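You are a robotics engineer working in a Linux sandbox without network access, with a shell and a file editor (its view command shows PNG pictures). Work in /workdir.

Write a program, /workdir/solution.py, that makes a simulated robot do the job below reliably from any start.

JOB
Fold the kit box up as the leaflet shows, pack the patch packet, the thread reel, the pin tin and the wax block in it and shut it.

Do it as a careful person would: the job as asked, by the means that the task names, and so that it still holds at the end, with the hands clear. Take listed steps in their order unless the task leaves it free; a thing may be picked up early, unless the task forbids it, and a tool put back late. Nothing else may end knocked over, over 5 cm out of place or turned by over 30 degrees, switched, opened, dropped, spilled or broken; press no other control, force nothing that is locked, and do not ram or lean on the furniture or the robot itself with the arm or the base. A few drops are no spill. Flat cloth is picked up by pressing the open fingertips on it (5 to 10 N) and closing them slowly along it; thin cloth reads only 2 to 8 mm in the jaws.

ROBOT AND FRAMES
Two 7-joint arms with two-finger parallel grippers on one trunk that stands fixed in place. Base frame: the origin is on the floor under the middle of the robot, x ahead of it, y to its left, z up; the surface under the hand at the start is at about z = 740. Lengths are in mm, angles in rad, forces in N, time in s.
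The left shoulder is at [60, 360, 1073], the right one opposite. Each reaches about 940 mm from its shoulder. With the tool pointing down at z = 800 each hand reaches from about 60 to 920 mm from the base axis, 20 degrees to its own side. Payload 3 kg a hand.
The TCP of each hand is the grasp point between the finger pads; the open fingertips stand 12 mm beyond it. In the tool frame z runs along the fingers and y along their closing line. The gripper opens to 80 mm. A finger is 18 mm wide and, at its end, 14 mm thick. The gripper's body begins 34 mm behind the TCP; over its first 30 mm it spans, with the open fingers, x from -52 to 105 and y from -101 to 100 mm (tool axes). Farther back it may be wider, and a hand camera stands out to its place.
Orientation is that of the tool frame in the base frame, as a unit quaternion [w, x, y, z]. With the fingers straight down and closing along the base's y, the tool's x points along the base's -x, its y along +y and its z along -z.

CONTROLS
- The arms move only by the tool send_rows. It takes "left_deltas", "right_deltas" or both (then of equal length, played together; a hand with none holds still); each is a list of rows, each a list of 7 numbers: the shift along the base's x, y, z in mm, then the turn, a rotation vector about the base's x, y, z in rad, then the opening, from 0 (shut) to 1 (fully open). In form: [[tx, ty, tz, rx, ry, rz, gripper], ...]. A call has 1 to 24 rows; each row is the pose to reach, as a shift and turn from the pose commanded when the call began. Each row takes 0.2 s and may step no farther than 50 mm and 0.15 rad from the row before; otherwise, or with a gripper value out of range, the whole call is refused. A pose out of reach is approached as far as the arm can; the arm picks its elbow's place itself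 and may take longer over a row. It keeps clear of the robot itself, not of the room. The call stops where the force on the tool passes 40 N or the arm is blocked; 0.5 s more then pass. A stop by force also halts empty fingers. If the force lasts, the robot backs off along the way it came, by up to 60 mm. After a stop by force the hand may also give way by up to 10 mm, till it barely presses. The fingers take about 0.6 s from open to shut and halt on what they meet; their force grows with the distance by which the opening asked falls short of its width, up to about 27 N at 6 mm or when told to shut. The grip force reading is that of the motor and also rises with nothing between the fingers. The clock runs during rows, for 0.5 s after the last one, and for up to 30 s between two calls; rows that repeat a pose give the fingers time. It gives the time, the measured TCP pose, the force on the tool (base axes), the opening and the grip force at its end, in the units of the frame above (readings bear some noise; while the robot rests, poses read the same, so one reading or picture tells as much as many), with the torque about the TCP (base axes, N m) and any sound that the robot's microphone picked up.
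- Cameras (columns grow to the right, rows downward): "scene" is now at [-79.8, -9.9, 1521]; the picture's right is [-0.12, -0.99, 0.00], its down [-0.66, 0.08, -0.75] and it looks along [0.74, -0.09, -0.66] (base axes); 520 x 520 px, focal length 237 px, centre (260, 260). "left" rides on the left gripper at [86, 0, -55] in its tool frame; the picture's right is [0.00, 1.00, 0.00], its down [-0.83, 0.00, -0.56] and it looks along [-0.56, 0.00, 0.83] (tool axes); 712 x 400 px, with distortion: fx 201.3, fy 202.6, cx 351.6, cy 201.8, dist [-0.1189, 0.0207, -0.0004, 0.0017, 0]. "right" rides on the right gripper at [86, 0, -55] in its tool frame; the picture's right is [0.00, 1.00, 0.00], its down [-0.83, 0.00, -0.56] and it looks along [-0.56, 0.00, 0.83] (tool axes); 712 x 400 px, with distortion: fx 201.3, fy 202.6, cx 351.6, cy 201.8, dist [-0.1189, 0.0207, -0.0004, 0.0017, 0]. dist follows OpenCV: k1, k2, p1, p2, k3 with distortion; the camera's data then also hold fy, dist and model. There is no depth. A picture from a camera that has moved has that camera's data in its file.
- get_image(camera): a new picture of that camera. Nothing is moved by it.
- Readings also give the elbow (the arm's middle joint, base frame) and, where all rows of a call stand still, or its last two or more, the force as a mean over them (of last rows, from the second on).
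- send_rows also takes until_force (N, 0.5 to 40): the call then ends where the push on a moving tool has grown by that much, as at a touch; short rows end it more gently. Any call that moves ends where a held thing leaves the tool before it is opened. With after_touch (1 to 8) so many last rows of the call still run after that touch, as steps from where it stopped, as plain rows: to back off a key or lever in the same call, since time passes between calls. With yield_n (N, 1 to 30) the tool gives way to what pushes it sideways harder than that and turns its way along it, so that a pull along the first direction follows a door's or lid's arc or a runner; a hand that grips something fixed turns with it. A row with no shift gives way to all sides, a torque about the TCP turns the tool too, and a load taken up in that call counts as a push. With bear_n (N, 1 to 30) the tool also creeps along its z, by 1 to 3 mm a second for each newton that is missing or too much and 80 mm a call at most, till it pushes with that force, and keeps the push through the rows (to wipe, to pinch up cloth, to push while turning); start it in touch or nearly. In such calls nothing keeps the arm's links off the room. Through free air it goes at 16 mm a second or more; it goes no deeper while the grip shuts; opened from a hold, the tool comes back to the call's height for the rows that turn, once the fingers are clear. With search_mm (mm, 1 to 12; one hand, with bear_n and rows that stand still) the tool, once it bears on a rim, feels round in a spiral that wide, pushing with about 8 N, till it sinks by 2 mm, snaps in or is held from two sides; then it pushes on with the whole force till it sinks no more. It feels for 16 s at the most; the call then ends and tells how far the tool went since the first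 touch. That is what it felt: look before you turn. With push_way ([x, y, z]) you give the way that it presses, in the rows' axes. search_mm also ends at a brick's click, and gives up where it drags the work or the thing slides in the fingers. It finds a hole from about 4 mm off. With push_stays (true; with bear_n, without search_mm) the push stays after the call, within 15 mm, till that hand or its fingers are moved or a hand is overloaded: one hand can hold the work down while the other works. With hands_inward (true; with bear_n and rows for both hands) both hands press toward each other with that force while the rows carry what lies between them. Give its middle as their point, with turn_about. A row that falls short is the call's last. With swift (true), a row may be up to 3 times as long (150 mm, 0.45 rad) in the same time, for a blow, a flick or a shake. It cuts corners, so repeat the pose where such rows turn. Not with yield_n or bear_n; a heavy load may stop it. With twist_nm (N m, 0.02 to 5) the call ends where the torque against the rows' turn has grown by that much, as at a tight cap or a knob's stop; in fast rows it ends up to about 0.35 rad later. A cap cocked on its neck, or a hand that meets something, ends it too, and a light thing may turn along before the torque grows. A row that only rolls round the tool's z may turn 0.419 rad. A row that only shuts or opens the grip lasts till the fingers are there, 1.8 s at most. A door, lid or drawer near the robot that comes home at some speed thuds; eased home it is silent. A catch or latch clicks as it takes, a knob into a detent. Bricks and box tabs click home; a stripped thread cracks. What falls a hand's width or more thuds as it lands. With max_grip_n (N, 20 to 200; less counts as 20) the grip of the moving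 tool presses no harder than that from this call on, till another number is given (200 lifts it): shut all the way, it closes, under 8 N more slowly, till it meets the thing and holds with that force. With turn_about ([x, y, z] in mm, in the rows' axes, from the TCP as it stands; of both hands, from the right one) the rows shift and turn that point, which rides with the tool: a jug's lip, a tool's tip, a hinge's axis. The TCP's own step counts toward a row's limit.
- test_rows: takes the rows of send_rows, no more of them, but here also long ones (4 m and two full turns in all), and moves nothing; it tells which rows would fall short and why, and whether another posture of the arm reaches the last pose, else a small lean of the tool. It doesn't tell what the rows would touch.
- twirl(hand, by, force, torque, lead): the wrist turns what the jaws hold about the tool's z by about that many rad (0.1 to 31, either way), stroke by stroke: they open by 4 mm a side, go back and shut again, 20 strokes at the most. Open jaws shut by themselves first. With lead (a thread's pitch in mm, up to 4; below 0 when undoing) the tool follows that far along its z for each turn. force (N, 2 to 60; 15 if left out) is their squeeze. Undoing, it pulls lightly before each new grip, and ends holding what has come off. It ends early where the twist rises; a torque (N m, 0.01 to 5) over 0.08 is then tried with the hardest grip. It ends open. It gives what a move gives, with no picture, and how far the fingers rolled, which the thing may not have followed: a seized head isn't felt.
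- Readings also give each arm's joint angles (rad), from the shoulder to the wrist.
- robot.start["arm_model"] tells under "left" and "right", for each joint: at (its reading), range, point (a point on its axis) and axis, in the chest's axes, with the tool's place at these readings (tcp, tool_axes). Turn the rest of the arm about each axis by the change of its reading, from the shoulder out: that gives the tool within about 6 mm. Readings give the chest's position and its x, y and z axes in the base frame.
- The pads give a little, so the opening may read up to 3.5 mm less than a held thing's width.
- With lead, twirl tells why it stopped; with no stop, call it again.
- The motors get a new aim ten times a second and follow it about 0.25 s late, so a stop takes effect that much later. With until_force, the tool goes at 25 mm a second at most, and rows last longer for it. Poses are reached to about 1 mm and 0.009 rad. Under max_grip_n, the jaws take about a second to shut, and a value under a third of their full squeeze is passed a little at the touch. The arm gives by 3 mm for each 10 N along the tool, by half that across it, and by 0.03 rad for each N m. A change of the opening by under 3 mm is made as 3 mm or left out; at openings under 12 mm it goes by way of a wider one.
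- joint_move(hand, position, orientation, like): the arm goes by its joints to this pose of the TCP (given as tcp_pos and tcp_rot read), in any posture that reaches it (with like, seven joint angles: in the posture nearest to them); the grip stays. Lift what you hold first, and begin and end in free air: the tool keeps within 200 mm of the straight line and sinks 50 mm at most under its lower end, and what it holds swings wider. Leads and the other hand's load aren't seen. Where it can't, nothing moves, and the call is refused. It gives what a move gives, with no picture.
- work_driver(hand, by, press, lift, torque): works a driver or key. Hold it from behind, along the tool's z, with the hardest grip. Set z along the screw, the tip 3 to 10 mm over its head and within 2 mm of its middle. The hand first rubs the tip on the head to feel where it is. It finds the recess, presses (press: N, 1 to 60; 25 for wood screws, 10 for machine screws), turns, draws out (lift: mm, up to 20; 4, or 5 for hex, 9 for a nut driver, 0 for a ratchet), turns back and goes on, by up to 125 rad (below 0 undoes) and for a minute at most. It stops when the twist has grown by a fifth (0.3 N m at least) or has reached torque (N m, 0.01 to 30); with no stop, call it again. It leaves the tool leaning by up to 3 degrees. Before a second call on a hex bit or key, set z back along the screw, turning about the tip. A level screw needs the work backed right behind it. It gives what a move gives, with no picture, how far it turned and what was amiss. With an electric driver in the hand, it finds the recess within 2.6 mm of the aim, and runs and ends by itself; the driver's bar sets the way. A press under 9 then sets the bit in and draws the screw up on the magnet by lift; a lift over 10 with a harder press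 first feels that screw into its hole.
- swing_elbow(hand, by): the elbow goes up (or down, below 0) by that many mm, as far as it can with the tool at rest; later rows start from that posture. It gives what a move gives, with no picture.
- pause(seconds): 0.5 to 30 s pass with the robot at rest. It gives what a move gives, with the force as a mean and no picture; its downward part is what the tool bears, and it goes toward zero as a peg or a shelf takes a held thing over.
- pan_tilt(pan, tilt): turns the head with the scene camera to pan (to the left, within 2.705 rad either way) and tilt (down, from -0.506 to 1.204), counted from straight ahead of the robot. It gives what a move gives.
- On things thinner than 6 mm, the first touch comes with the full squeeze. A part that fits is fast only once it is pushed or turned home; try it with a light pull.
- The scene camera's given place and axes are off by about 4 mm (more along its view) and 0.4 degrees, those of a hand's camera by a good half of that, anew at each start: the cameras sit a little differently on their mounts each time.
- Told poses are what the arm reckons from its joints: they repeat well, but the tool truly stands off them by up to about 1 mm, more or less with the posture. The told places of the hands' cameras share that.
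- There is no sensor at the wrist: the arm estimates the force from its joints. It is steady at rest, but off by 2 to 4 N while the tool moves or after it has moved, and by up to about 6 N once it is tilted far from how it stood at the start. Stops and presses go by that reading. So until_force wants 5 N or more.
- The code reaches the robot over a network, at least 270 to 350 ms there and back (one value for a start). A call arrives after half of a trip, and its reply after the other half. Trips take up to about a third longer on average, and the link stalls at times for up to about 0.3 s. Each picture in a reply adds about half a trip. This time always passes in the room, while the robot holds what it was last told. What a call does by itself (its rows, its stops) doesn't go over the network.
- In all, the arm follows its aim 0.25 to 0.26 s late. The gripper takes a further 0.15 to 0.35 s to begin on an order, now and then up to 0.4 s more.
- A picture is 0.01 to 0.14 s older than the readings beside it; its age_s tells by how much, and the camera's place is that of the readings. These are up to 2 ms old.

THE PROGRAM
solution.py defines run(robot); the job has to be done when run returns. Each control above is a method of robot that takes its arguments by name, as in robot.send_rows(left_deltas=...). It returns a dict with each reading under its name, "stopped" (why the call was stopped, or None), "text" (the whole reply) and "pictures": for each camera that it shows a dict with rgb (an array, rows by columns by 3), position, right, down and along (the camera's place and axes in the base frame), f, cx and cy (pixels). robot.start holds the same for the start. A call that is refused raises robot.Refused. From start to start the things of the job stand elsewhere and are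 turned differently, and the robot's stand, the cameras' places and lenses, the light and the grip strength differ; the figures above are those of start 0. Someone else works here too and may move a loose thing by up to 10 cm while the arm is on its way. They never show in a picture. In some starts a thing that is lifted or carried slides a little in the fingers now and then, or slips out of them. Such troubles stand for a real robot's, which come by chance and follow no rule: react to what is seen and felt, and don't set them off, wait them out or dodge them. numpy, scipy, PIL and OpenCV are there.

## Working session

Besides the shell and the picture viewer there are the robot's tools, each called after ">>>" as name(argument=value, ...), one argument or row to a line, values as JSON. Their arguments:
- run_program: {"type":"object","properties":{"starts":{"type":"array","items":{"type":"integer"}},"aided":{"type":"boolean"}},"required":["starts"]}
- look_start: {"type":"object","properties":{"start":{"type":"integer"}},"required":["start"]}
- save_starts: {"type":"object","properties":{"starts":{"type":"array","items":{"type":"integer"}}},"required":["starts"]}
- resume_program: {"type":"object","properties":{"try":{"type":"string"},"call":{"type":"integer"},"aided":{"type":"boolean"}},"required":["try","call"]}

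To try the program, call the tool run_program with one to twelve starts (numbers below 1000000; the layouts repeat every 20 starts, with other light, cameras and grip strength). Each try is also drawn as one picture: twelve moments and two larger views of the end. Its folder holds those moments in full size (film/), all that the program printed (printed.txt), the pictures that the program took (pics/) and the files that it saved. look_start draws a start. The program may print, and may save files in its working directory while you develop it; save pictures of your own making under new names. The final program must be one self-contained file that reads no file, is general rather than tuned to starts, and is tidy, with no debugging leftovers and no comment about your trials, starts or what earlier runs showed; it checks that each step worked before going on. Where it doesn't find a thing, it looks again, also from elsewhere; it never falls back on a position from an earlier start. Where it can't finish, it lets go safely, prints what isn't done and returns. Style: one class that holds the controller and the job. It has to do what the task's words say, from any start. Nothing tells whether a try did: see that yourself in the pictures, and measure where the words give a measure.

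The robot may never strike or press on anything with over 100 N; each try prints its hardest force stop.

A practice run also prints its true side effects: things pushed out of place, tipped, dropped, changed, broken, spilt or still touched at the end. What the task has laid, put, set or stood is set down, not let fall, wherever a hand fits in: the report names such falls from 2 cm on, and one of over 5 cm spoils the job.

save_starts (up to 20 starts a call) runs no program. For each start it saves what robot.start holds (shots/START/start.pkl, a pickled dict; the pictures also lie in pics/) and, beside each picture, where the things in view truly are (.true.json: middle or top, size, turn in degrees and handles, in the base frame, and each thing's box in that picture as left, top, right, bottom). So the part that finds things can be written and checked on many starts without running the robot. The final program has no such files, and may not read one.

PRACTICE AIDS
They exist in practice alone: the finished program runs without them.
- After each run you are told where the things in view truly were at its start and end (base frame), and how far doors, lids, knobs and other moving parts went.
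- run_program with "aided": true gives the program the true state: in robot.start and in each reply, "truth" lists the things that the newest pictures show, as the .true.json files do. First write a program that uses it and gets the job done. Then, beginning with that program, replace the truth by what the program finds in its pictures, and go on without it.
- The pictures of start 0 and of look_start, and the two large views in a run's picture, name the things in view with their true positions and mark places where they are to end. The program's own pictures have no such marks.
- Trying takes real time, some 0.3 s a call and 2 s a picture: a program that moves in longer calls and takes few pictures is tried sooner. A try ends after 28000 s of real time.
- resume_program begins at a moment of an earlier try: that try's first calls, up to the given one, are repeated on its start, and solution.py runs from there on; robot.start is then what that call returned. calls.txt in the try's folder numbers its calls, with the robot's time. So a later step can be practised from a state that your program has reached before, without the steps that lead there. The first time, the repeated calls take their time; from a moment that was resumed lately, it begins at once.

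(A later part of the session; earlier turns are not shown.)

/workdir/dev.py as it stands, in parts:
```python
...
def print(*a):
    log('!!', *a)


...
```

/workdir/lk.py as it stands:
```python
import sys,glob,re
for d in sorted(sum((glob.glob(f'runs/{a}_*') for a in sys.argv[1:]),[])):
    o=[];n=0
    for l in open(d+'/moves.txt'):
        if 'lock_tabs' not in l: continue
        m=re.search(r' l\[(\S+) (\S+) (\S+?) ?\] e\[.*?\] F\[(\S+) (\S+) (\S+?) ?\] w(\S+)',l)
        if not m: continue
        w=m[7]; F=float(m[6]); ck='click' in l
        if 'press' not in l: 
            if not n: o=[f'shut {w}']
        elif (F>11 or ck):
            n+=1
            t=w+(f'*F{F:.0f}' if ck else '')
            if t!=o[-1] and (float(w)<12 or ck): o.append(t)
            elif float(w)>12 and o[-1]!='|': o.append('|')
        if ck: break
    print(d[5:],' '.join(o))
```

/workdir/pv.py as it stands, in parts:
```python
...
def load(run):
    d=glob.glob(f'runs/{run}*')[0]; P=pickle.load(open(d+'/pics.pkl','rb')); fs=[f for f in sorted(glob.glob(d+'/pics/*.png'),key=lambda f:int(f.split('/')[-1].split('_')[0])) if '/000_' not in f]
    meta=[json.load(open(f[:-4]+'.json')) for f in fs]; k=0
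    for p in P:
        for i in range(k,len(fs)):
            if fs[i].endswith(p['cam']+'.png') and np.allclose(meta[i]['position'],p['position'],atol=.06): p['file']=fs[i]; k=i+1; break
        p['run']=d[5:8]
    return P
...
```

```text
truly, at the start (base frame, mm): kit box middle [643.0, -188.0, 741.0], turned 155.0 degrees; patch packet middle [726.0, 141.0, 750.0], turned -122.0 degrees; kit box inside top [643.0, -190.0, 743.0], turned 155.0 degrees; thread reel middle [441.0, 36.0, 754.0], turned 9.0 degrees; pin tin middle [842.0, 64.0, 749.0], turned 102.0 degrees; wax block middle [631.0, 133.0, 749.0], turned -120.0 degrees; kit box back wall middle [599.0, -286.0, 741.0], turned to -0.0 degrees (shut 90.0, open 0.0); kit box right back ear middle [497.0, -239.0, 741.0], turned to 0.0 degrees (shut 90.0, open 0.0); kit box lid middle [556.0, -378.0, 741.0], turned to 0.0 degrees (shut 90.0, open 0.0); kit box right side middle [541.0, -142.0, 741.0], turned to 0.0 degrees (shut 90.0, open 0.0); kit box left back ear middle [701.0, -332.0, 741.0], turned to 0.0 degrees (shut 90.0, open 0.0); kit box right lid wing middle [463.0, -339.0, 741.0], turned to 0.0 degrees (shut 90.0, open 0.0); folded teal t-shirt middle [494.0, 486.0, 791.0], turned -90.0 degrees; kit box left side middle [745.0, -235.0, 741.0], turned to 0.0 degrees (shut 90.0, open 0.0); kit box left lid wing middle [648.0, -424.0, 741.0], turned to 0.0 degrees (shut 90.0, open 0.0); folded teal t-shirt middle [496.0, 492.0, 771.0], turned -89.0 degrees
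truly, at the end (base frame, mm): kit box middle [471.0, 49.0, 741.0], turned -178.0 degrees; patch packet middle [503.0, 45.0, 753.0], turned -89.0 degrees; kit box inside top [471.0, 47.0, 743.0], turned -178.0 degrees; thread reel middle [438.0, -8.0, 757.0], turned -18.0 degrees; pin tin middle [763.0, 81.0, 758.0], turned 82.0 degrees; wax block middle [662.0, 199.0, 749.0], turned -120.0 degrees; folded teal t-shirt middle [494.0, 486.0, 791.0], turned -90.0 degrees; folded teal t-shirt middle [496.0, 492.0, 771.0], turned -89.0 degrees; folded teal t-shirt middle [484.0, 486.0, 750.0], turned -91.0 degrees; kit box lid flap middle [477.0, -177.0, 896.0], turned to 70.9 degrees (shut 90.0, open 0.0); kit box lid middle [476.0, -128.0, 826.0], turned to 0.1 degrees (shut 90.0, open 0.0); kit box right lid wing middle [394.0, -120.0, 843.0], turned to 92.6 degrees (shut 90.0, open 0.0); cone dish middle [578.0, -658.0, 745.0], turned -90.0 degrees; kit box wall top middle [469.0, 127.0, 793.0], turned to 89.2 degrees (shut 90.0, open 0.0); kit box left lid wing middle [557.0, -115.0, 843.0], turned to 90.2 degrees (shut 90.0, open 0.0); kit box front wall middle [468.0, 131.0, 767.0], turned to 89.4 degrees (shut 90.0, open 0.0)
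truly, parts that move: kit box back wall turns from 90 (shut) to 0 (open) degrees: -0 at the start, -1.8 to 89.5 on the way, 41.4 at the end; kit box right back ear turns from 90 (shut) to 0 (open) degrees: 0 at the start, -69.3 to 172 on the way, 90.3 at the end; kit box lid turns from 90 (shut) to 0 (open) degrees: 0 at the start, -3.8 to 9.1 on the way, 0.1 at the end; kit box right side turns from 90 (shut) to 0 (open) degrees: 0 at the start, 0 to 158 on the way, 89.2 at the end; kit box left back ear turns from 90 (shut) to 0 (open) degrees: 0 at the start, -68.1 to 172 on the way, 91.1 at the end; kit box right lid wing turns from 90 (shut) to 0 (open) degrees: 0 at the start, 0 to 168.5 on the way, 92.6 at the end; kit box left side turns from 90 (shut) to 0 (open) degrees: 0 at the start, 0 to 157.6 on the way, 89.2 at the end; kit box left lid wing turns from 90 (shut) to 0 (open) degrees: 0 at the start, 0 to 169.9 on the way, 90.2 at the end

start 24: the program ran to its end; ended at 1435 s after 707 calls; force stops 0; side effects: none; picture: runs/064_start24/film.png
truly, at the start (base frame, mm): kit box middle [578.0, -199.0, 741.0], turned -168.0 degrees; patch packet middle [548.0, 143.0, 750.0], turned 126.0 degrees; kit box inside top [578.0, -200.0, 743.0], turned -168.0 degrees; thread reel middle [423.0, 37.0, 754.0], turned -85.0 degrees; pin tin middle [803.0, 70.0, 749.0], turned 112.0 degrees; wax block middle [667.0, 85.0, 749.0], turned 106.0 degrees; kit box back wall middle [601.0, -304.0, 741.0], turned to -0.0 degrees (shut 90.0, open 0.0); kit box left back ear middle [710.0, -279.0, 741.0], turned to 0.0 degrees (shut 90.0, open 0.0); kit box left side middle [687.0, -175.0, 741.0], turned to 0.0 degrees (shut 90.0,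 open 0.0); kit box lid middle [623.0, -403.0, 741.0], turned to 0.0 degrees (shut 90.0, open 0.0); kit box left lid wing middle [723.0, -385.0, 741.0], turned to 0.0 degrees (shut 90.0, open 0.0); kit box right back ear middle [491.0, -327.0, 741.0], turned to 0.0 degrees (shut 90.0, open 0.0); box leaflet middle [884.0, -192.0, 873.0], turned -90.0 degrees; kit box right side middle [468.0, -223.0, 741.0], turned to 0.0 degrees (shut 90.0, open 0.0); kit box right lid wing middle [524.0, -428.0, 741.0], turned to 0.0 degrees (shut 90.0, open 0.0); kit box front wall middle [555.0, -94.0, 741.0], turned to -0.0 degrees (shut 90.0, open 0.0)
truly, at the end (base frame, mm): kit box middle [475.0, 47.0, 741.0], turned -179.0 degrees; patch packet middle [507.0, 42.0, 753.0], turned 91.0 degrees; kit box inside top [475.0, 45.0, 743.0], turned -179.0 degrees; thread reel middle [443.0, -9.0, 757.0], turned -94.0 degrees; pin tin middle [419.0, 165.0, 749.0], turned 78.0 degrees; wax block middle [680.0, 79.0, 749.0], turned 106.0 degrees; folded teal t-shirt middle [444.0, 486.0, 791.0], turned -90.0 degrees; folded teal t-shirt middle [446.0, 492.0, 771.0], turned -89.0 degrees; folded teal t-shirt middle [434.0, 486.0, 750.0], turned -91.0 degrees; kit box lid flap middle [479.0, -181.0, 894.0], turned to 70.7 degrees (shut 90.0, open 0.0); kit box lid middle [478.0, -131.0, 825.0], turned to -0.0 degrees (shut 90.0, open 0.0); kit box right lid wing middle [397.0, -123.0, 842.0], turned to 93.7 degrees (shut 90.0, open 0.0); cone dish middle [528.0, -658.0, 745.0], turned -90.0 degrees; kit box left lid wing middle [560.0, -119.0, 842.0], turned to 90.1 degrees (shut 90.0, open 0.0); kit box wall top middle [473.0, 125.0, 793.0], turned to 88.1 degrees (shut 90.0, open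 0.0); felt pad middle [618.0, -658.0, 746.0], turned -90.0 degrees
truly, parts that move: kit box back wall turns from 90 (shut) to 0 (open) degrees: -0 at the start, -1.8 to 89 on the way, 40.8 at the end; kit box left back ear turns from 90 (shut) to 0 (open) degrees: 0 at the start, -65.9 to 172 on the way, 91.3 at the end; kit box left side turns from 90 (shut) to 0 (open) degrees: 0 at the start, 0 to 156.9 on the way, 89.2 at the end; kit box lid turns from 90 (shut) to 0 (open) degrees: 0 at the start, -3.8 to 8.8 on the way, -0 at the end; kit box left lid wing turns from 90 (shut) to 0 (open) degrees: 0 at the start, 0 to 169.2 on the way, 90.1 at the end; kit box right back ear turns from 90 (shut) to 0 (open) degrees: 0 at the start, -68.4 to 172 on the way, 91.1 at the end; kit box right side turns from 90 (shut) to 0 (open) degrees: 0 at the start, 0 to 157.7 on the way, 89.2 at the end; kit box right lid wing turns from 90 (shut) to 0 (open) degrees: 0 at the start, 0 to 171.2 on the way, 93.7 at the end

start 25: the program ran to its end; ended at 1389 s after 650 calls; force stops 0; side effects: none; picture: runs/064_start25/film.png
truly, at the start (base frame, mm): kit box middle [634.0, -109.0, 741.0], turned -174.0 degrees; patch packet middle [697.0, 225.0, 750.0], turned -1.0 degrees; kit box inside top [634.0, -110.0, 743.0], turned -174.0 degrees; thread reel middle [542.0, 154.0, 754.0], turned 151.0 degrees; pin tin middle [869.0, 196.0, 749.0], turned 60.0 degrees; wax block middle [788.0, 310.0, 749.0], turned 27.0 degrees; kit box back wall middle [645.0, -215.0, 741.0], turned to -0.0 degrees (shut 90.0, open 0.0); kit box right side middle [522.0, -120.0, 741.0], turned to 0.0 degrees (shut 90.0, open 0.0); kit box right back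 ear middle [533.0, -227.0, 741.0], turned to 0.0 degrees (shut 90.0, open 0.0); kit box left side middle [745.0, -97.0, 741.0], turned to 0.0 degrees (shut 90.0, open 0.0); kit box left back ear middle [756.0, -203.0, 741.0], turned to 0.0 degrees (shut 90.0, open 0.0); kit box front wall middle [622.0, -2.0, 741.0], turned to -0.0 degrees (shut 90.0, open 0.0); folded teal t-shirt middle [494.0, 586.0, 791.0], turned -90.0 degrees; kit box lid middle [656.0, -317.0, 741.0], turned to 0.0 degrees (shut 90.0, open 0.0); kit box right front ear middle [511.0, -13.0, 741.0], turned to -0.0 degrees (shut 90.0, open 0.0); kit box right lid wing middle [555.0, -331.0, 741.0], turned to 0.0 degrees (shut 90.0, open 0.0)
truly, at the end (base frame, mm): folded teal t-shirt middle [494.0, 586.0, 791.0], turned -90.0 degrees; folded teal t-shirt middle [496.0, 592.0, 771.0], turned -89.0 degrees; folded teal t-shirt middle [484.0, 586.0, 750.0], turned -91.0 degrees; cone dish middle [578.0, -558.0, 745.0], turned -90.0 degrees; cone dish middle [558.0, -643.0, 745.0], turned -90.0 degrees; felt pad middle [668.0, -558.0, 746.0], turned -90.0 degrees; kit box wall top middle [475.0, 127.0, 793.0], turned to 90.1 degrees (shut 90.0, open 0.0); mast middle [768.0, -568.0, 851.0], turned -90.0 degrees; kit box front wall middle [475.0, 130.0, 767.0], turned to 89.4 degrees (shut 90.0, open 0.0); felt pad middle [653.0, -638.0, 746.0], turned -90.0 degrees; kit box inner wall middle [475.0, 123.0, 767.0], turned to 89.1 degrees (shut 90.0, open 0.0); kit box lid flap middle [475.0, 119.0, 770.0], turned to 86.8 degrees (shut 90.0, open 0.0); mast middle [768.0, -618.0, 851.0], turned -90.0 degrees; cone dish middle [558.0, -728.0, 745.0], turned -90.0 degrees; felt pad middle [658.0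, -718.0, 746.0], turned -90.0 degrees; kit box lid middle [476.0, 41.0, 792.0], turned to 92.9 degrees (shut 90.0, open 0.0)
truly, parts that move: kit box back wall turns from 90 (shut) to 0 (open) degrees: -0 at the start, -1.9 to 90.6 on the way, 87.6 at the end; kit box right side turns from 90 (shut) to 0 (open) degrees: 0 at the start, 0 to 157.6 on the way, 89.6 at the end; kit box right back ear turns from 90 (shut) to 0 (open) degrees: 0 at the start, -68.2 to 172 on the way, 89.5 at the end; kit box left side turns from 90 (shut) to 0 (open) degrees: 0 at the start, 0 to 156.6 on the way, 89.6 at the end; kit box left back ear turns from 90 (shut) to 0 (open) degrees: 0 at the start, -65 to 172 on the way, 89.9 at the end; kit box front wall turns from 90 (shut) to 0 (open) degrees: -0 at the start, -0.2 to 90.5 on the way, 89.4 at the end; kit box lid turns from 90 (shut) to 0 (open) degrees: 0 at the start, -4 to 92.9 on the way, 92.9 at the end; kit box right front ear turns from 90 (shut) to 0 (open) degrees: -0 at the start, -68.2 to 163.6 on the way, 89.6 at the end

start 26: the program ran to its end; ended at 1312 s after 646 calls; force stops 0; side effects: none; picture: runs/064_start26/film.png
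truly, at the start (base frame, mm): kit box middle [559.0, -195.0, 741.0], turned -180.0 degrees; patch packet middle [662.0, 205.0, 750.0], turned 136.0 degrees; kit box inside top [559.0, -197.0, 743.0], turned -180.0 degrees; thread reel middle [769.0, 145.0, 754.0], turned 178.0 degrees; pin tin middle [583.0, 79.0, 749.0], turned 34.0 degrees; wax block middle [483.0, 57.0, 749.0], turned 143.0 degrees; kit box back wall middle [559.0, -302.0, 741.0], turned to -0.0 degrees (shut 90.0, open 0.0); kit box right back ear middle [447.0, -302.0, 741.0], turned to 0.0 degrees (shut 90.0, open 0.0); folded teal t-shirt middle [444.0, 436.0, 791.0], turned -90.0 degrees; kit box right side middle [447.0, -196.0, 741.0], turned to 0.0 degrees (shut 90.0, open 0.0); kit box left back ear middle [671.0, -301.0, 741.0], turned to 0.0 degrees (shut 90.0, open 0.0); kit box left side middle [671.0, -195.0, 741.0], turned to 0.0 degrees (shut 90.0, open 0.0); kit box lid middle [560.0, -404.0, 741.0], turned to 0.0 degrees (shut 90.0, open 0.0); folded teal t-shirt middle [446.0, 442.0, 771.0], turned -89.0 degrees; kit box front wall middle [558.0, -88.0, 741.0], turned to -0.0 degrees (shut 90.0, open 0.0); kit box right lid wing middle [458.0, -408.0, 741.0], turned to 0.0 degrees (shut 90.0, open 0.0)
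truly, at the end (base frame, mm): folded teal t-shirt middle [444.0, 436.0, 791.0], turned -90.0 degrees; folded teal t-shirt middle [446.0, 442.0, 771.0], turned -89.0 degrees; folded teal t-shirt middle [434.0, 436.0, 750.0], turned -91.0 degrees; kit box wall top middle [475.0, 127.0, 793.0], turned to 88.5 degrees (shut 90.0, open 0.0); kit box front wall middle [475.0, 131.0, 767.0], turned to 89.4 degrees (shut 90.0, open 0.0); kit box inner wall middle [476.0, 124.0, 768.0], turned to 90.7 degrees (shut 90.0, open 0.0); cone dish middle [528.0, -708.0, 745.0], turned -90.0 degrees; felt pad middle [618.0, -708.0, 746.0], turned -90.0 degrees; mast middle [718.0, -718.0, 851.0], turned -90.0 degrees; kit box lid middle [477.0, 42.0, 793.0], turned to 92.2 degrees (shut 90.0, open 0.0); cone dish middle [508.0, -793.0, 745.0], turned -90.0 degrees; kit box right lid wing middle [396.0, 44.0, 773.0], turned to 93.3 degrees (shut 90.0, open 0.0); kit box right side middle [390.0, 47.0, 767.0], turned to 89.5 degrees (shut 90.0, open 0.0)
truly, parts that move: kit box back wall turns from 90 (shut) to 0 (open) degrees: -0 at the start, -2.1 to 90.5 on the way, 87.5 at the end; kit box right back ear turns from 90 (shut) to 0 (open) degrees: 0 at the start, -69.9 to 172 on the way, 89.5 at the end; kit box right side turns from 90 (shut) to 0 (open) degrees: 0 at the start, 0 to 158.2 on the way, 89.5 at the end; kit box left back ear turns from 90 (shut) to 0 (open) degrees: 0 at the start, -62.6 to 172 on the way, 89.8 at the end; kit box left side turns from 90 (shut) to 0 (open) degrees: 0 at the start, 0 to 155.9 on the way, 89.6 at the end; kit box lid turns from 90 (shut) to 0 (open) degrees: 0 at the start, -4.2 to 92.2 on the way, 92.2 at the end; kit box front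 wall turns from 90 (shut) to 0 (open) degrees: -0 at the start, -0.4 to 90.5 on the way, 89.4 at the end; kit box right lid wing turns from 90 (shut) to 0 (open) degrees: 0 at the start, 0 to 169.8 on the way, 93.3 at the end

start 27: the program ran to its end; ended at 1273 s after 623 calls; force stops 0; side effects: none; picture: runs/064_start27/film.png
truly, at the start (base frame, mm): kit box middle [437.0, -201.0, 741.0], turned -179.0 degrees; patch packet middle [705.0, 141.0, 750.0], turned 144.0 degrees; kit box inside top [437.0, -203.0, 743.0], turned -179.0 degrees; thread reel middle [605.0, 13.0, 754.0], turned -72.0 degrees; pin tin middle [690.0, 5.0, 749.0], turned -85.0 degrees; wax block middle [612.0, 253.0, 749.0], turned -32.0 degrees; kit box left back ear middle [551.0, -305.0, 741.0], turned to 0.0 degrees (shut 90.0, open 0.0); kit box left side middle [549.0, -198.0, 741.0], turned to 0.0 degrees (shut 90.0, open 0.0); box leaflet middle [836.0, -359.0, 873.0], turned -88.0 degrees; kit box left lid wing middle [544.0, -411.0, 741.0], turned to 0.0 degrees (shut 90.0, open 0.0); kit box left front ear middle [546.0, -91.0, 741.0], turned to -0.0 degrees (shut 90.0, open 0.0); kit box back wall middle [439.0, -308.0, 741.0], turned to -0.0 degrees (shut 90.0, open 0.0); folded teal t-shirt middle [444.0, 436.0, 791.0], turned -90.0 degrees; folded teal t-shirt middle [446.0, 442.0, 771.0], turned -89.0 degrees; kit box lid middle [442.0, -410.0, 741.0], turned to 0.0 degrees (shut 90.0, open 0.0); kit box front wall middle [434.0, -94.0, 741.0], turned to -0.0 degrees (shut 90.0, open 0.0)
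truly, at the end (base frame, mm): folded teal t-shirt middle [444.0, 436.0, 791.0], turned -90.0 degrees; folded teal t-shirt middle [446.0, 442.0, 771.0], turned -89.0 degrees; folded teal t-shirt middle [434.0, 436.0, 750.0], turned -91.0 degrees; kit box wall top middle [474.0, 127.0, 793.0], turned to 88.8 degrees (shut 90.0, open 0.0); kit box front wall middle [474.0, 130.0, 767.0], turned to 89.4 degrees (shut 90.0, open 0.0); cone dish middle [528.0, -708.0, 745.0], turned -90.0 degrees; kit box inner wall middle [474.0, 123.0, 768.0], turned to 90.4 degrees (shut 90.0, open 0.0); kit box lid flap middle [474.0, 118.0, 771.0], turned to 87.2 degrees (shut 90.0, open 0.0); felt pad middle [618.0, -708.0, 746.0], turned -90.0 degrees; mast middle [718.0, -718.0, 851.0], turned -90.0 degrees; box leaflet middle [836.0, -359.0, 873.0], turned -88.0 degrees; kit box lid middle [476.0, 41.0, 792.0], turned to 92.5 degrees (shut 90.0, open 0.0); cone dish middle [508.0, -793.0, 745.0], turned -90.0 degrees; kit box right lid wing middle [395.0, 42.0, 773.0], turned to 93.1 degrees (shut 90.0, open 0.0); kit box right side middle [389.0, 46.0, 767.0], turned to 89.5 degrees (shut 90.0, open 0.0)
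truly, parts that move: kit box left back ear turns from 90 (shut) to 0 (open) degrees: 0 at the start, -63.9 to 172 on the way, 89.5 at the end; kit box left side turns from 90 (shut) to 0 (open) degrees: 0 at the start, 0 to 156.3 on the way, 89.6 at the end; kit box left lid wing turns from 90 (shut) to 0 (open) degrees: 0 at the start, 0 to 169.3 on the way, 90.1 at the end; kit box left front ear turns from 90 (shut) to 0 (open) degrees: -0 at the start, -64 to 160.8 on the way, 89.6 at the end; kit box back wall turns from 90 (shut) to 0 (open) degrees: -0 at the start, -2 to 90.5 on the way, 87.5 at the end; kit box lid turns from 90 (shut) to 0 (open) degrees: 0 at the start, -4.1 to 92.5 on the way, 92.5 at the end; kit box front wall turns from 90 (shut) to 0 (open) degrees: -0 at the start, -0.2 to 90.5 on the way, 89.4 at the end; kit box lid flap turns from 90 (shut) to 0 (open) degrees: 0 at the start, -0.1 to 137.1 on the way, 87.2 at the end

start 29: the program ran to its end; ended at 1276 s after 621 calls; force stops 0; side effects: none; picture: runs/064_start29/film.png
truly, at the start (base frame, mm): kit box middle [620.0, -66.0, 741.0], turned -175.0 degrees; patch packet middle [754.0, 273.0, 750.0], turned 155.0 degrees; kit box inside top [620.0, -68.0, 743.0], turned -175.0 degrees; thread reel middle [530.0, 175.0, 754.0], turned -63.0 degrees; pin tin middle [560.0, 326.0, 749.0], turned 4.0 degrees; wax block middle [673.0, 410.0, 749.0], turned -42.0 degrees; kit box right back ear middle [518.0, -182.0, 741.0], turned to 0.0 degrees (shut 90.0, open 0.0); kit box right side middle [508.0, -76.0, 741.0], turned to 0.0 degrees (shut 90.0, open 0.0); folded teal t-shirt middle [494.0, 636.0, 791.0], turned -90.0 degrees; kit box back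 wall middle [629.0, -173.0, 741.0], turned to -0.0 degrees (shut 90.0, open 0.0); kit box inner wall middle [606.0, 98.0, 741.0], turned to -0.0 degrees (shut 90.0, open 0.0); folded teal t-shirt middle [496.0, 642.0, 771.0], turned -89.0 degrees; kit box right lid wing middle [537.0, -287.0, 741.0], turned to 0.0 degrees (shut 90.0, open 0.0); kit box right front ear middle [499.0, 31.0, 741.0], turned to -0.0 degrees (shut 90.0, open 0.0); folded teal t-shirt middle [484.0, 636.0, 750.0], turned -91.0 degrees; kit box lid middle [638.0, -275.0, 741.0], turned to 0.0 degrees (shut 90.0, open 0.0)
truly, at the end (base frame, mm): cone dish middle [578.0, -508.0, 745.0], turned -90.0 degrees; folded teal t-shirt middle [494.0, 636.0, 791.0], turned -90.0 degrees; folded teal t-shirt middle [496.0, 642.0, 771.0], turned -89.0 degrees; cone dish middle [558.0, -593.0, 745.0], turned -90.0 degrees; folded teal t-shirt middle [484.0, 636.0, 750.0], turned -91.0 degrees; felt pad middle [668.0, -508.0, 746.0], turned -90.0 degrees; felt pad middle [653.0, -588.0, 746.0], turned -90.0 degrees; mast middle [768.0, -518.0, 851.0], turned -90.0 degrees; kit box wall top middle [471.0, 127.0, 793.0], turned to 88.6 degrees (shut 90.0, open 0.0); cone dish middle [558.0, -678.0, 745.0], turned -90.0 degrees; kit box front wall middle [471.0, 131.0, 767.0], turned to 89.4 degrees (shut 90.0, open 0.0); mast middle [768.0, -568.0, 851.0], turned -90.0 degrees; kit box inner wall middle [471.0, 124.0, 768.0], turned to 90.6 degrees (shut 90.0, open 0.0); kit box lid flap middle [471.0, 119.0, 773.0], turned to 87.8 degrees (shut 90.0, open 0.0); felt pad middle [658.0, -668.0, 746.0], turned -90.0 degrees; cone spindle middle [768.0, -618.0, 805.0], turned -90.0 degrees
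truly, parts that move: kit box right back ear turns from 90 (shut) to 0 (open) degrees: 0 at the start, -68.2 to 172 on the way, 89.5 at the end; kit box right side turns from 90 (shut) to 0 (open) degrees: 0 at the start, 0 to 157.6 on the way, 89.5 at the end; kit box back wall turns from 90 (shut) to 0 (open) degrees: -0 at the start, -1.9 to 90.5 on the way, 87.5 at the end; kit box inner wall turns from 90 (shut) to 0 (open) degrees: -0 at the start, -0 to 109.6 on the way, 90.6 at the end; kit box right lid wing turns from 90 (shut) to 0 (open) degrees: 0 at the start, 0 to 169.4 on the way, 93.1 at the end; kit box right front ear turns from 90 (shut) to 0 (open) degrees: -0 at the start, -68.3 to 161.4 on the way, 89.6 at the end; kit box lid turns from 90 (shut) to 0 (open) degrees: 0 at the start, -4 to 92 on the way, 91.8 at the end; kit box front wall turns from 90 (shut) to 0 (open) degrees: -0 at the start, -0 to 90.5 on the way, 89.4 at the end

start 36: the program ran to its end; ended at 1393 s after 694 calls; force stops 0; side effects: none; picture: runs/064_start36/film.png
truly, at the start (base frame, mm): kit box middle [520.0, -172.0, 741.0], turned -146.0 degrees; patch packet middle [400.0, 95.0, 750.0], turned 79.0 degrees; kit box inside top [521.0, -174.0, 743.0], turned -146.0 degrees; thread reel middle [778.0, 104.0, 754.0], turned 102.0 degrees; pin tin middle [535.0, 119.0, 749.0], turned -164.0 degrees; wax block middle [520.0, 212.0, 749.0], turned -26.0 degrees; kit box right side middle [427.0, -236.0, 741.0], turned to 0.0 degrees (shut 90.0, open 0.0); kit box front wall middle [459.0, -84.0, 741.0], turned to -0.0 degrees (shut 90.0, open 0.0); kit box back wall middle [581.0, -261.0, 741.0], turned to -0.0 degrees (shut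 90.0, open 0.0); kit box left side middle [612.0, -109.0, 741.0], turned to 0.0 degrees (shut 90.0, open 0.0); kit box wall top middle [443.0, -60.0, 741.0], turned to -0.0 degrees (shut 90.0, open 0.0); kit box right front ear middle [367.0, -147.0, 741.0], turned to -0.0 degrees (shut 90.0, open 0.0); kit box right back ear middle [488.0, -324.0, 741.0], turned to 0.0 degrees (shut 90.0, open 0.0); folded teal t-shirt middle [444.0, 436.0, 791.0], turned -90.0 degrees; kit box inner wall middle [427.0, -36.0, 741.0], turned to -0.0 degrees (shut 90.0, open 0.0); kit box left front ear middle [551.0, -20.0, 741.0], turned to -0.0 degrees (shut 90.0, open 0.0)
truly, at the end (base frame, mm): folded teal t-shirt middle [444.0, 436.0, 791.0], turned -90.0 degrees; folded teal t-shirt middle [446.0, 442.0, 771.0], turned -89.0 degrees; folded teal t-shirt middle [434.0, 436.0, 750.0], turned -91.0 degrees; kit box wall top middle [474.0, 126.0, 793.0], turned to 88.6 degrees (shut 90.0, open 0.0); kit box front wall middle [474.0, 129.0, 767.0], turned to 89.4 degrees (shut 90.0, open 0.0); cone dish middle [528.0, -708.0, 745.0], turned -90.0 degrees; kit box inner wall middle [474.0, 122.0, 768.0], turned to 90.6 degrees (shut 90.0, open 0.0); kit box lid flap middle [474.0, 118.0, 770.0], turned to 86.8 degrees (shut 90.0, open 0.0); felt pad middle [618.0, -708.0, 746.0], turned -90.0 degrees; mast middle [718.0, -718.0, 851.0], turned -90.0 degrees; kit box lid middle [476.0, 41.0, 792.0], turned to 92.9 degrees (shut 90.0, open 0.0); cone dish middle [508.0, -793.0, 745.0], turned -90.0 degrees
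truly, parts that move: kit box right side turns from 90 (shut) to 0 (open) degrees: 0 at the start, 0 to 158.3 on the way, 89.6 at the end; kit box front wall turns from 90 (shut) to 0 (open) degrees: -0 at the start, -0 to 90.5 on the way, 89.4 at the end; kit box back wall turns from 90 (shut) to 0 (open) degrees: -0 at the start, -1.9 to 90.5 on the way, 87.6 at the end; kit box left side turns from 90 (shut) to 0 (open) degrees: 0 at the start, 0 to 157.6 on the way, 89.6 at the end; kit box wall top turns from 90 (shut) to 0 (open) degrees: -0 at the start, -0.1 to 97.7 on the way, 88.6 at the end; kit box right front ear turns from 90 (shut) to 0 (open) degrees: -0 at the start, -70.3 to 161.3 on the way, 89.6 at the end; kit box right back ear turns from 90 (shut) to 0 (open) degrees: 0 at the start, -70.2 to 172 on the way, 89.4 at the end; kit box inner wall turns from 90 (shut) to 0 (open) degrees: -0 at the start, -0 to 110.1 on the way, 90.6 at the end

start 37: the program ran to its end; ended at 1412 s after 661 calls; force stops 0; side effects: none; picture: runs/064_start37/film.png
truly, at the start (base frame, mm): kit box middle [606.0, -115.0, 741.0], turned 161.0 degrees; patch packet middle [770.0, 181.0, 750.0], turned -88.0 degrees; kit box inside top [605.0, -117.0, 743.0], turned 161.0 degrees; thread reel middle [635.0, 187.0, 754.0], turned -86.0 degrees; pin tin middle [842.0, -86.0, 749.0], turned 161.0 degrees; wax block middle [687.0, 106.0, 749.0], turned 50.0 degrees; folded teal t-shirt middle [544.0, 436.0, 791.0], turned -90.0 degrees; folded teal t-shirt middle [546.0, 442.0, 771.0], turned -89.0 degrees; folded teal t-shirt middle [534.0, 436.0, 750.0], turned -91.0 degrees; kit box right back ear middle [465.0, -178.0, 741.0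], turned to 0.0 degrees (shut 90.0, open 0.0); kit box right side middle [500.0, -78.0, 741.0], turned to 0.0 degrees (shut 90.0, open 0.0); kit box back wall middle [570.0, -216.0, 741.0], turned to -0.0 degrees (shut 90.0, open 0.0); kit box right lid wing middle [439.0, -282.0, 741.0], turned to 0.0 degrees (shut 90.0, open 0.0); kit box lid middle [536.0, -312.0, 741.0], turned to 0.0 degrees (shut 90.0, open 0.0); kit box inner wall middle [661.0, 40.0, 741.0], turned to -0.0 degrees (shut 90.0, open 0.0); kit box right front ear middle [536.0, 24.0, 741.0], turned to -0.0 degrees (shut 90.0, open 0.0)
truly, at the end (base frame, mm): folded teal t-shirt middle [544.0, 436.0, 791.0], turned -90.0 degrees; folded teal t-shirt middle [546.0, 442.0, 771.0], turned -89.0 degrees; folded teal t-shirt middle [534.0, 436.0, 750.0], turned -91.0 degrees; kit box wall top middle [470.0, 124.0, 793.0], turned to 88.5 degrees (shut 90.0, open 0.0); kit box front wall middle [470.0, 127.0, 767.0], turned to 89.4 degrees (shut 90.0, open 0.0); kit box inner wall middle [470.0, 120.0, 768.0], turned to 90.7 degrees (shut 90.0, open 0.0); kit box lid flap middle [471.0, 116.0, 765.0], turned to 85.3 degrees (shut 90.0, open 0.0); cone dish middle [628.0, -708.0, 745.0], turned -90.0 degrees; kit box lid middle [473.0, 39.0, 789.0], turned to 94.5 degrees (shut 90.0, open 0.0)
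truly, parts that move: kit box right back ear turns from 90 (shut) to 0 (open) degrees: 0 at the start, -69.8 to 172 on the way, 89.5 at the end; kit box right side turns from 90 (shut) to 0 (open) degrees: 0 at the start, 0 to 158.1 on the way, 89.7 at the end; kit box back wall turns from 90 (shut) to 0 (open) degrees: -0 at the start, -2 to 90.6 on the way, 87.7 at the end; kit box right lid wing turns from 90 (shut) to 0 (open) degrees: 0 at the start, 0 to 169.5 on the way, 93.1 at the end; kit box lid turns from 90 (shut) to 0 (open) degrees: 0 at the start, -4.1 to 94.5 on the way, 94.5 at the end; kit box inner wall turns from 90 (shut) to 0 (open) degrees: -0 at the start, -0 to 109.6 on the way, 90.7 at the end; kit box right front ear turns from 90 (shut) to 0 (open) degrees: -0 at the start, -69.8 to 164.6 on the way, 89.6 at the end; kit box left back ear turns from 90 (shut) to 0 (open) degrees: 0 at the start, -65 to 172 on the way, 89.5 at the end

start 39: the program ran to its end; ended at 1329 s after 671 calls; force stops 0; side effects: none; picture: runs/064_start39/film.png
truly, at the start (base frame, mm): kit box middle [547.0, -131.0, 741.0], turned 154.0 degrees; patch packet middle [705.0, 174.0, 750.0], turned 154.0 degrees; kit box inside top [546.0, -133.0, 743.0], turned 154.0 degrees; thread reel middle [688.0, 60.0, 754.0], turned -122.0 degrees; pin tin middle [580.0, 129.0, 749.0], turned 110.0 degrees; wax block middle [430.0, 77.0, 749.0], turned 99.0 degrees; folded teal t-shirt middle [444.0, 436.0, 791.0], turned -90.0 degrees; folded teal t-shirt middle [446.0, 442.0, 771.0], turned -89.0 degrees; folded teal t-shirt middle [434.0, 436.0, 750.0], turned -91.0 degrees; kit box back wall middle [500.0, -228.0, 741.0], turned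 to -0.0 degrees (shut 90.0, open 0.0); kit box lid middle [455.0, -319.0, 741.0], turned to 0.0 degrees (shut 90.0, open 0.0); kit box left back ear middle [601.0, -277.0, 741.0], turned to 0.0 degrees (shut 90.0, open 0.0); kit box right back ear middle [400.0, -178.0, 741.0], turned to 0.0 degrees (shut 90.0, open 0.0); kit box left lid wing middle [545.0, -367.0, 741.0], turned to 0.0 degrees (shut 90.0, open 0.0); kit box right lid wing middle [362.0, -277.0, 741.0], turned to 0.0 degrees (shut 90.0, open 0.0); kit box right front ear middle [494.0, 14.0, 741.0], turned to -0.0 degrees (shut 90.0, open 0.0)
truly, at the end (base frame, mm): folded teal t-shirt middle [444.0, 436.0, 791.0], turned -90.0 degrees; folded teal t-shirt middle [446.0, 442.0, 771.0], turned -89.0 degrees; folded teal t-shirt middle [434.0, 436.0, 750.0], turned -91.0 degrees; kit box wall top middle [474.0, 125.0, 793.0], turned to 88.6 degrees (shut 90.0, open 0.0); kit box front wall middle [474.0, 129.0, 767.0], turned to 89.4 degrees (shut 90.0, open 0.0); cone dish middle [528.0, -708.0, 745.0], turned -90.0 degrees; kit box inner wall middle [474.0, 122.0, 768.0], turned to 90.6 degrees (shut 90.0, open 0.0); felt pad middle [618.0, -708.0, 746.0], turned -90.0 degrees; mast middle [718.0, -718.0, 851.0], turned -90.0 degrees; kit box lid middle [476.0, 40.0, 792.0], turned to 92.5 degrees (shut 90.0, open 0.0); cone dish middle [508.0, -793.0, 745.0], turned -90.0 degrees; kit box right lid wing middle [395.0, 41.0, 773.0], turned to 92.9 degrees (shut 90.0, open 0.0); kit box right side middle [389.0, 45.0, 767.0], turned to 89.5 degrees (shut 90.0, open 0.0)
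truly, parts that move: kit box back wall turns from 90 (shut) to 0 (open) degrees: -0 at the start, -1.9 to 90.5 on the way, 87.6 at the end; kit box lid turns from 90 (shut) to 0 (open) degrees: 0 at the start, -4 to 92.5 on the way, 92.5 at the end; kit box left back ear turns from 90 (shut) to 0 (open) degrees: 0 at the start, -63 to 172 on the way, 89.8 at the end; kit box right back ear turns from 90 (shut) to 0 (open) degrees: 0 at the start, -68 to 172 on the way, 89.6 at the end; kit box left lid wing turns from 90 (shut) to 0 (open) degrees: 0 at the start, 0 to 169 on the way, 90.4 at the end; kit box right lid wing turns from 90 (shut) to 0 (open) degrees: 0 at the start, 0 to 169.5 on the way, 92.9 at the end; kit box right front ear turns from 90 (shut) to 0 (open) degrees: -0 at the start, -68.1 to 163.3 on the way, 89.6 at the end; kit box left side turns from 90 (shut) to 0 (open) degrees: 0 at the start, 0 to 156 on the way, 89.6 at the end
```

```bash
cd /workdir; ./S 064 | sed 's/#0 p0 box [^;]*;//; s/#13 p[0-9]* LLW [^;]*;//g' | cut -c1-900; python3 lk.py 064
```

```text
064_start20:  #3 !! clear_table : stopped in row 17 (left hand): the held thing left the tool; the commanded pose is now the me ; #3 !! clear_table : stopped in row 3 (left hand): the held thing left the tool; the commanded pose is now the mea ; #9 !! fold_front : the inner wall stands at 16 degrees ; #14 p71 LLW 32/24.4 ; #14 p71 LLW 32/24.4 ; #16 p84 box [1.6 -1.9 0 ] 0.54 NOFIT ; #16 p84 box [1.6 -1.9 0 ] 0.54 NOFIT ; #16 !! fold_flap : the box is not seen clearly ; #16 p87 box [3 -2 -0.4] 0.88 ; #20 !! pack pin tin: stopped in row 20 (left hand): the held thing left the tool; the commanded pose is now the me ; #20 p115 pin tin None None NOT SEEN ; #20 p116 pin tin None None NOT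 SEEN ; #20 p118 pin tin [603.1 224.1 44.7] [-8.9 9.1 0.7] NOT SEEN ; #20 p120 pin tin None None NOT SEEN ; #20 p121 pin tin None None NOT SEEN ; #20 p124 pin tin [604.1 224.6 43.9] [-7.9 9.6 -0.1] NOT SEEN ; #
064_start21:  #4 p21 RS 31/25.7 ; #4 p21 RS 32/25.7 ; #4 p24 RS 52/46.3 ; #8 p40 RFE 80/86.5 ; #14 p57 LLW 32/22.8 ; #14 p57 LLW 28/22.8 ; #16 p69 LF 21/28.9 ; #18 !! pack patch packet: stopped in row 1 (left hand): the held thing left the tool; the commanded pose is now th ; #24 !! The box is packed and shut.
064_start23:  #4 p23 RS 52/45.8 ; #14 p56 LLW 30/24.3 ; #20 !! pack pin tin: stopped in row 4 (left hand): the held thing left the tool; the commanded pose is now the mea ; #20 p103 pin tin [756.9 81.4 82.2] [-6.1 0.4 0.2] NOT SEEN ; #20 p107 pin tin [756.3 81 82.4] [-6.7 0 0.4] NOT SEEN ; #20 p111 pin tin [756.7 81.2 79.5] [-6.3 0.2 -2.5] NOT SEEN ; #20 p115 pin tin [757 81.1 79.5] [-6 0.1 -2.5] NOT SEEN ; #20 !! pack pin tin: the pin tin does not lie still ; #20 p122 pin tin [756.9 81.3 79.6] [-6.1 0.3 -2.4] NOT SEEN ; #20 p126 pin tin [756.2 81.5 79.8] [-6.8 0.5 -2.2] NOT SEEN ; #20 p130 pin tin [756.2 81.3 80.1] [-6.8 0.3 -1.9] NOT SEEN ; #20 p134 pin tin [756.6 80.8 79.9] [-6.4 -0.2 -2.1] NOT SEEN ; #20 !! pack pin tin: the pin tin does not lie still ; #20 p141 pin tin [756 81.7 83.5] [-7 0.7 1.5] NOT SEEN ; #20 p145 pin tin [756.2 81.3 79.6] [-6.8 0.3 -2.4] NOT SEEN ; #20 p149 pin 
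064_start24:  #4 p17 RS 32/25.1 ; #4 p17 box [-3.4 -0.3 0.8] 0.79 ; #4 p20 RS 53/45.9 ; #6 p30 box [-1.2 -5 -0.9] 0.89 ; #14 p57 LLW 31/24.1 ; #14 p57 LLW 30/24.1 ; #19 !! pack thread reel: the hand finds no room at the thread reel ; #20 !! pack pin tin: stopped in row 6 (left hand): the held thing left the tool; the commanded pose is now the mea ; #20 p110 pin tin None None NOT SEEN ; #20 p111 pin tin None None NOT SEEN ; #20 p112 pin tin None None NOT SEEN ; #20 p113 pin tin None None NOT SEEN ; #20 !! pack pin tin: the pin tin is not seen ; #20 p116 pin tin None None NOT SEEN ; #20 p117 pin tin None None NOT SEEN ; #20 p118 pin tin None None NOT SEEN ; #20 p119 pin tin None None NOT SEEN ; #20 !! pack pin tin: the pin tin is not seen ; #20 p122 pin tin None None NOT SEEN ; #20 p123 pin tin None None NOT SEEN ; #20 p124 pin tin None None NOT SEEN ; #20 p125 pin tin None None NOT SEEN ;
064_start25: #4 p15 RS 32/24.6 ; #4 p15 box [-3.2 -0.1 0.4] 0.74 ; #4 p15 RS 30/24.6 ; #4 p18 RS 53/44.5 ; #9 !! fold_front : the inner wall stands at 15 degrees ; #14 p54 LLW 30/24.1 ; #14 p54 LLW 30/24.1 ; #16 p66 LF 20/27.1 ; #16 p66 LF 20/27.1 ; #16 p67 box [0 3.6 0.3] 0.84 ; #16 p69 LF 68/73.2 ; #24 !! The box is packed and shut.
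064_start26:  #6 p30 box [-1.1 -3.3 -0.1] 0.78 ; #7 p33 LFE 78/83.8 ; #14 p53 LLW 30/23.5 ; #14 p53 LLW 29/23.5 ; #24 !! The box is packed and shut.
064_start27: #6 p30 box [-0.5 -3.8 -0.7] 0.83 ; #7 p33 LFE 78/83.8 ; #24 !! The box is packed and shut.
064_start29:  #4 p18 box [-1.1 2.3 -0 ] 0.46 NOFIT ; #14 p51 LLW 30/22.6 ; #14 p51 LLW 28/22.6 ; #16 p63 LF 24/29.5 ; #24 !! The box is packed and shut.
064_start36:  #6 p30 box [-0.4 -4.1 0.1] 0.80 ; #19 !! pack thread reel: the hand finds no room at the thread reel ; #19 !! pack thread reel: the hand finds no room at the thread reel ; #21 !! pack wax block: stopped in row 6 (left hand): the held thing left the tool; the commanded pose is now the m ; #24 !! The box is packed and shut.
064_start37:  #14 p51 LLW 32/24.2 ; #14 p51 box [8.7 2.8 -0.7] 0.65 ; #14 p51 LLW 33/24.2 ; #14 p54 LLW 67/92.6 ; #16 p63 LF 20/27.9 ; #16 p63 LF 20/27.9 ; #16 p64 box [0.9 3.9 0.2] 0.83 ; #16 p65 box [-0.5 4.4 0.5] 0.78 ; #16 p66 LF 68/74.3 ; #22 p109 L 80/92.5 ; #22 !! shut : the lid stands at 80 degrees ; #22 p112 L 88/94.5 ; #24 !! The box is packed and shut.
064_start39:  #5 p26 LS 32/26.4 ; #14 p55 LLW 31/24.7 ; #14 p55 LLW 31/24.7 ; #20 !! pack pin tin: the hand finds no room at the pin tin ; #24 !! The box is packed and shut.
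064_start8: #9 !! fold_front : the inner wall stands at 16 degrees ; #14 p60 LLW 30/23.0 ; #14 p60 LLW 28/23.0 ; #24 !! The box is packed and shut.
064_start20 shut 21.2 | 10.8 11.2 | 10.4 | 10.4 | 9.6*F17
064_start21 shut 18.7 | 9.2 14.3*F10
064_start23 shut 9.0 | 10.1 9.7*F27
064_start24 shut 19.5 | 10.4 | 10.7 | 10.4 10.7 | 9.6*F18
064_start25 shut 21.8 | 9.9*F14
064_start26 shut 9.2 | 10.1 | 9.5*F24
064_start27 shut 9.3 | 9.6*F16
064_start29 shut 9.2 | 10.2 | 9.5*F17
064_start36 shut 21.1 | 9.2 9.2*F27
064_start37 shut 9.2 | 10.4 | 9.5*F16
064_start39 shut 16.7 | 9.2 14.2*F13
064_start8 shut 9.2 | 10.2 | 10.2 14.5*F13
```

```bash
cd /workdir && for s in 23 24 20; do echo == $s; ./G 064_start$s '#20 ' 'let_go' | sed -n '/seat/,$p' | cut -c1-150; done; for s in 20:3 21:18 36:21; do echo == $s;  ./G 064_start${s%:*} "#${s#*:} " "#$((${s#*:}+1)) " | grep -B2 '^[0-9].*held thing' | cut -c1-150; done
```

```text
== 23
p99 seat -0.1 0.96 [-1.7 0.2 8.7] 0
1174.7 pick:857 l[-309.9 -21 40.9] e[0.3 0.6 0.4] F[-0 -0 -2] w35.6 | 
1176.9 carry:886 l[-270.9 -41.3 76.5] e[-304.3 154.3 0] F[-1 0 0] w15.8 stopped in row 4 (left hand): the held thing left the tool | 
!! pack pin tin: stopped in row 4 (left hand): the held thing left the tool
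1178.5 let_go:1371 l[-271.1 -41.1 76.7] e[-0.2 0.2 0.2] F[-0 -0 -0] w23.8 | 
== 24
p106 seat -1.6 0.93 [-0.1 1 8.4] 0
1308.0 pick:857 l[-304.8 -47.6 40.2] e[0.5 -0.2 -0.3] F[-1 2 0] w35.6 | 
1312.4 carry:886 l[33.7 -194.5 75.9] e[0.7 -0 -0.6] F[-1 2 -0] w35.6 | 
1313.5 stow:971 l[33.9 -194.3 75.9] e[0.9 0.2 -0.6] F[-1 2 1] w35.6 | 
p107 seat -2.0 1.00 [0.3 0.3 8.9] 0
1316.0 stow:971 l[33.6 -76.4 76.1] e[0.4 -58.9 -0.4] F[0 2 0] w24.7 stopped in row 6 (left hand): the held thing left the tool | 
!! pack pin tin: stopped in row 6 (left hand): the held thing left the tool
1318.5 let_go:1369 l[34.9 -75.6 54.5] e[0.3 0.8 48] F[-1 2 3] w0.0 stopped in row 8 (left hand): the force on the tool changed by as much as was asked
== 20
== 20:3
58.4 pick:854 l[-37.1 -288.4 6.6] e[0.1 -0.2 0.1] F[-0 -0 -0] w45.6 | 
59.7 pick:857 l[-36.8 -288.5 40.5] e[0.4 -0.3 0] F[-0 0 -0] w45.6 | 
64.0 carry:886 l[-69.9 -311.9 40.8] e[5.1 3.9 0.3] F[-1 1 1] w31.6 stopped in row 17 (left hand): the held thing left the tool | 
--
121.8 pick:854 l[80.9 -295.7 6.3] e[0.2 0.2 -0.2] F[-1 -1 -1] w39.6 | 
123.0 pick:854 l[80.9 -295.7 6.3] e[0.2 0.2 -0.2] F[-1 -1 -1] w39.6 | 
124.4 pick:857 l[81.2 -296.2 40.4] e[0.5 -0.3 -0.1] F[-2 -0 -1] w32.8 stopped in row 3 (left hand): the held thing left the tool | 
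== 21:18
1137.0 pick:857 l[-193.1 -143.8 40.1] e[1.1 -0.1 -0.4] F[1 0 -0] w45.6 | 
1139.8 carry:886 l[-30.7 -195.8 41.1] e[0.9 -0.2 0.6] F[-0 0 -1] w41.1 | 
1140.7 stow:971 l[-30.4 -195.3 43.2] e[1.2 0.3 -33.3] F[-0 -1 1] w21.4 stopped in row 1 (left hand): the held thing left the tool | 
== 36:21
p114 seat 0.1 1.00 [-1.9 0.1 9.9] 0
1236.8 pick:857 l[-45.4 -167.2 40.4] e[1.5 0.2 -0.1] F[1 1 -0] w33.3 | 
1238.9 carry:886 l[17.1 -190 40.3] e[-18.9 6.4 -0.2] F[-1 2 0] w15.2 stopped in row 6 (left hand): the held thing left the tool | 
```

```bash
cd /workdir && ./G 064_start20 '#20 ' '#21 ' | grep -B4 -A6 '^[0-9].*held thing' | cut -c1-150;  grep -h 'held thing' runs/06[23]_*/moves.txt | grep -v '^!!' | grep -v 'fold_front\|lock_tabs\|press' | cut -c1-130; ./G 064_start24 '#20 ' '#21 ' | grep -A8 '^!! pack pin tin: stopped' | cut -c1-130; grep -c thud runs/064_start2[034]/moves.txt; cat runs/064_start23/*.txt | grep -i 'drop\|fall' | head -3; ls runs/064_start23; python3 - <<'P'
import pv,pickle
for r,i in (('064_start24',110),('064_start23',103),('064_start20',118)):
    print(pv.load(r)[i]['T']['pin tin'])
P
```

```text
1321.5 pick:850 l[-30.2 -174.2 6.5] e[-1.1 0.5 -0.2] F[0 -1 1] w76.0 | 
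1323.5 pick:854 l[-30.3 -174.3 6.6] e[-1.2 0.4 -0.1] F[-0 -1 0] w57.6 | 
1324.7 pick:854 l[-30.3 -174.3 6.6] e[-1.2 0.4 -0.1] F[-0 -1 0] w57.6 | 
1326.1 pick:857 l[-29.9 -174.2 40.6] e[-0.8 0.5 -0.1] F[-1 1 -0] w57.6 | 
1331.1 carry:886 l[-159.1 -168.9 40.8] e[27.9 0.5 0.2] F[-1 0 1] w36.4 stopped in row 20 (left hand): the held thing left the tool | 
!! pack pin tin: stopped in row 20 (left hand): the held thing left the tool
1332.5 let_go:1369 l[-159 -168.9 36.8] e[0.1 -0 30] F[-2 1 1] w0.0 stopped in row 3 (left hand): the force on the tool changed by as much as was asked
1333.9 let_go:1371 l[-159.2 -168.9 36.8] e[-0.2 0 0] F[-2 1 1] w8.0 | 
1335.6 let_go:1373 l[-159.1 -168.8 57.1] e[-0.1 0.1 0.3] F[-1 -0 -1] w8.0 | 
1336.8 let_go:1375 l[-159.2 -169.1 130.4] e[-0.2 -0.2 0.1] F[-2 0 0] w8.0 | 
1338.6 let_go:1373 r[33.8 477.2 260.2] e[0.7 -0 0.4] F[0 -0 -1] w80.0 | 
1090.1 carry:876<pack:960 l[-32.3 -175.3 40 ] e[0.1 0.2 -0.5] F[-3 0 -1] w33.6 stopped in row 8 (left hand): the held thing left t
1165.6 pack:968<<module>:1 l[33.1 26.6 75.7] e[0.1 -0.3 -0.8] F[-3 -1 0] w33.9 stopped in row 2 (left hand): the held thing left t
1105.7 pick:847<pack:951 l[-69.5 -172.3 40.6] e[0.5 0.3 0.1] F[-1 1 -0] w26.6 stopped in row 3 (left hand): the held thing left th
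!! pack pin tin: stopped in row 6 (left hand): the held thing left the tool
1318.5 let_go:1369 l[34.9 -75.6 54.5] e[0.3 0.8 48] F[-1 2 3] w0.0 stopped in row 8 (left hand): the force on the tool changed by 
1320.1 let_go:1371 l[33.9 -76.5 54.8] e[-0 -0.9 0.3] F[-1 2 1] w8.1 | [475 47 -179]
1322.0 let_go:1373 l[33.8 -76.1 74.4] e[-0.1 -0.5 -0.1] F[-1 2 -2] w8.1 | 
1323.3 let_go:1375 l[33.5 -76.7 130.2] e[-0.4 -1.1 0.2] F[-1 3 0] w8.1 | 
1325.2 let_go:1373 r[33.8 476.1 260] e[0.5 -0.6 0.3] F[0 -1 -1] w80.1 | 
1326.2 rest:354 r[33.4 476.3 241.1] e[0.1 -0.2 1.1] F[0 -1 -0] w80.1 | 
1327.3 pack:999 l[33.8 -76.6 160.1] e[-0.1 -1 0.1] F[0 1 0] w8.1 | 
1330.8 pack:1000 l[-0.1 -120.1 290.4] e[-0.3 -0.7 0.4] F[-0 1 -1] w0.0 | 
runs/064_start20/moves.txt:0
runs/064_start23/moves.txt:0
runs/064_start24/moves.txt:0
calls.txt
film
film.png
log.txt
moves.txt
pics
pics.pkl
printed.txt
sends.pkl
solution.py
states.pkl
{'name': 'pin tin', 'centre': [419.0, 165.0, 749.0], 'size': [58.0, 36.0, 19.0], 'yaw': 78.0, 'tilt': 180, 'foot_top_z': [740.0, 759.0]}
{'name': 'pin tin', 'centre': [763.0, 81.0, 758.0], 'size': [58.0, 36.0, 19.0], 'yaw': 82.0, 'tilt': 88, 'foot_top_z': [740.0, 776.0]}
{'name': 'pin tin', 'centre': [612.0, 215.0, 758.0], 'size': [58.0, 36.0, 19.0], 'yaw': 44.0, 'tilt': 88, 'foot_top_z': [740.0, 776.0]}
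```

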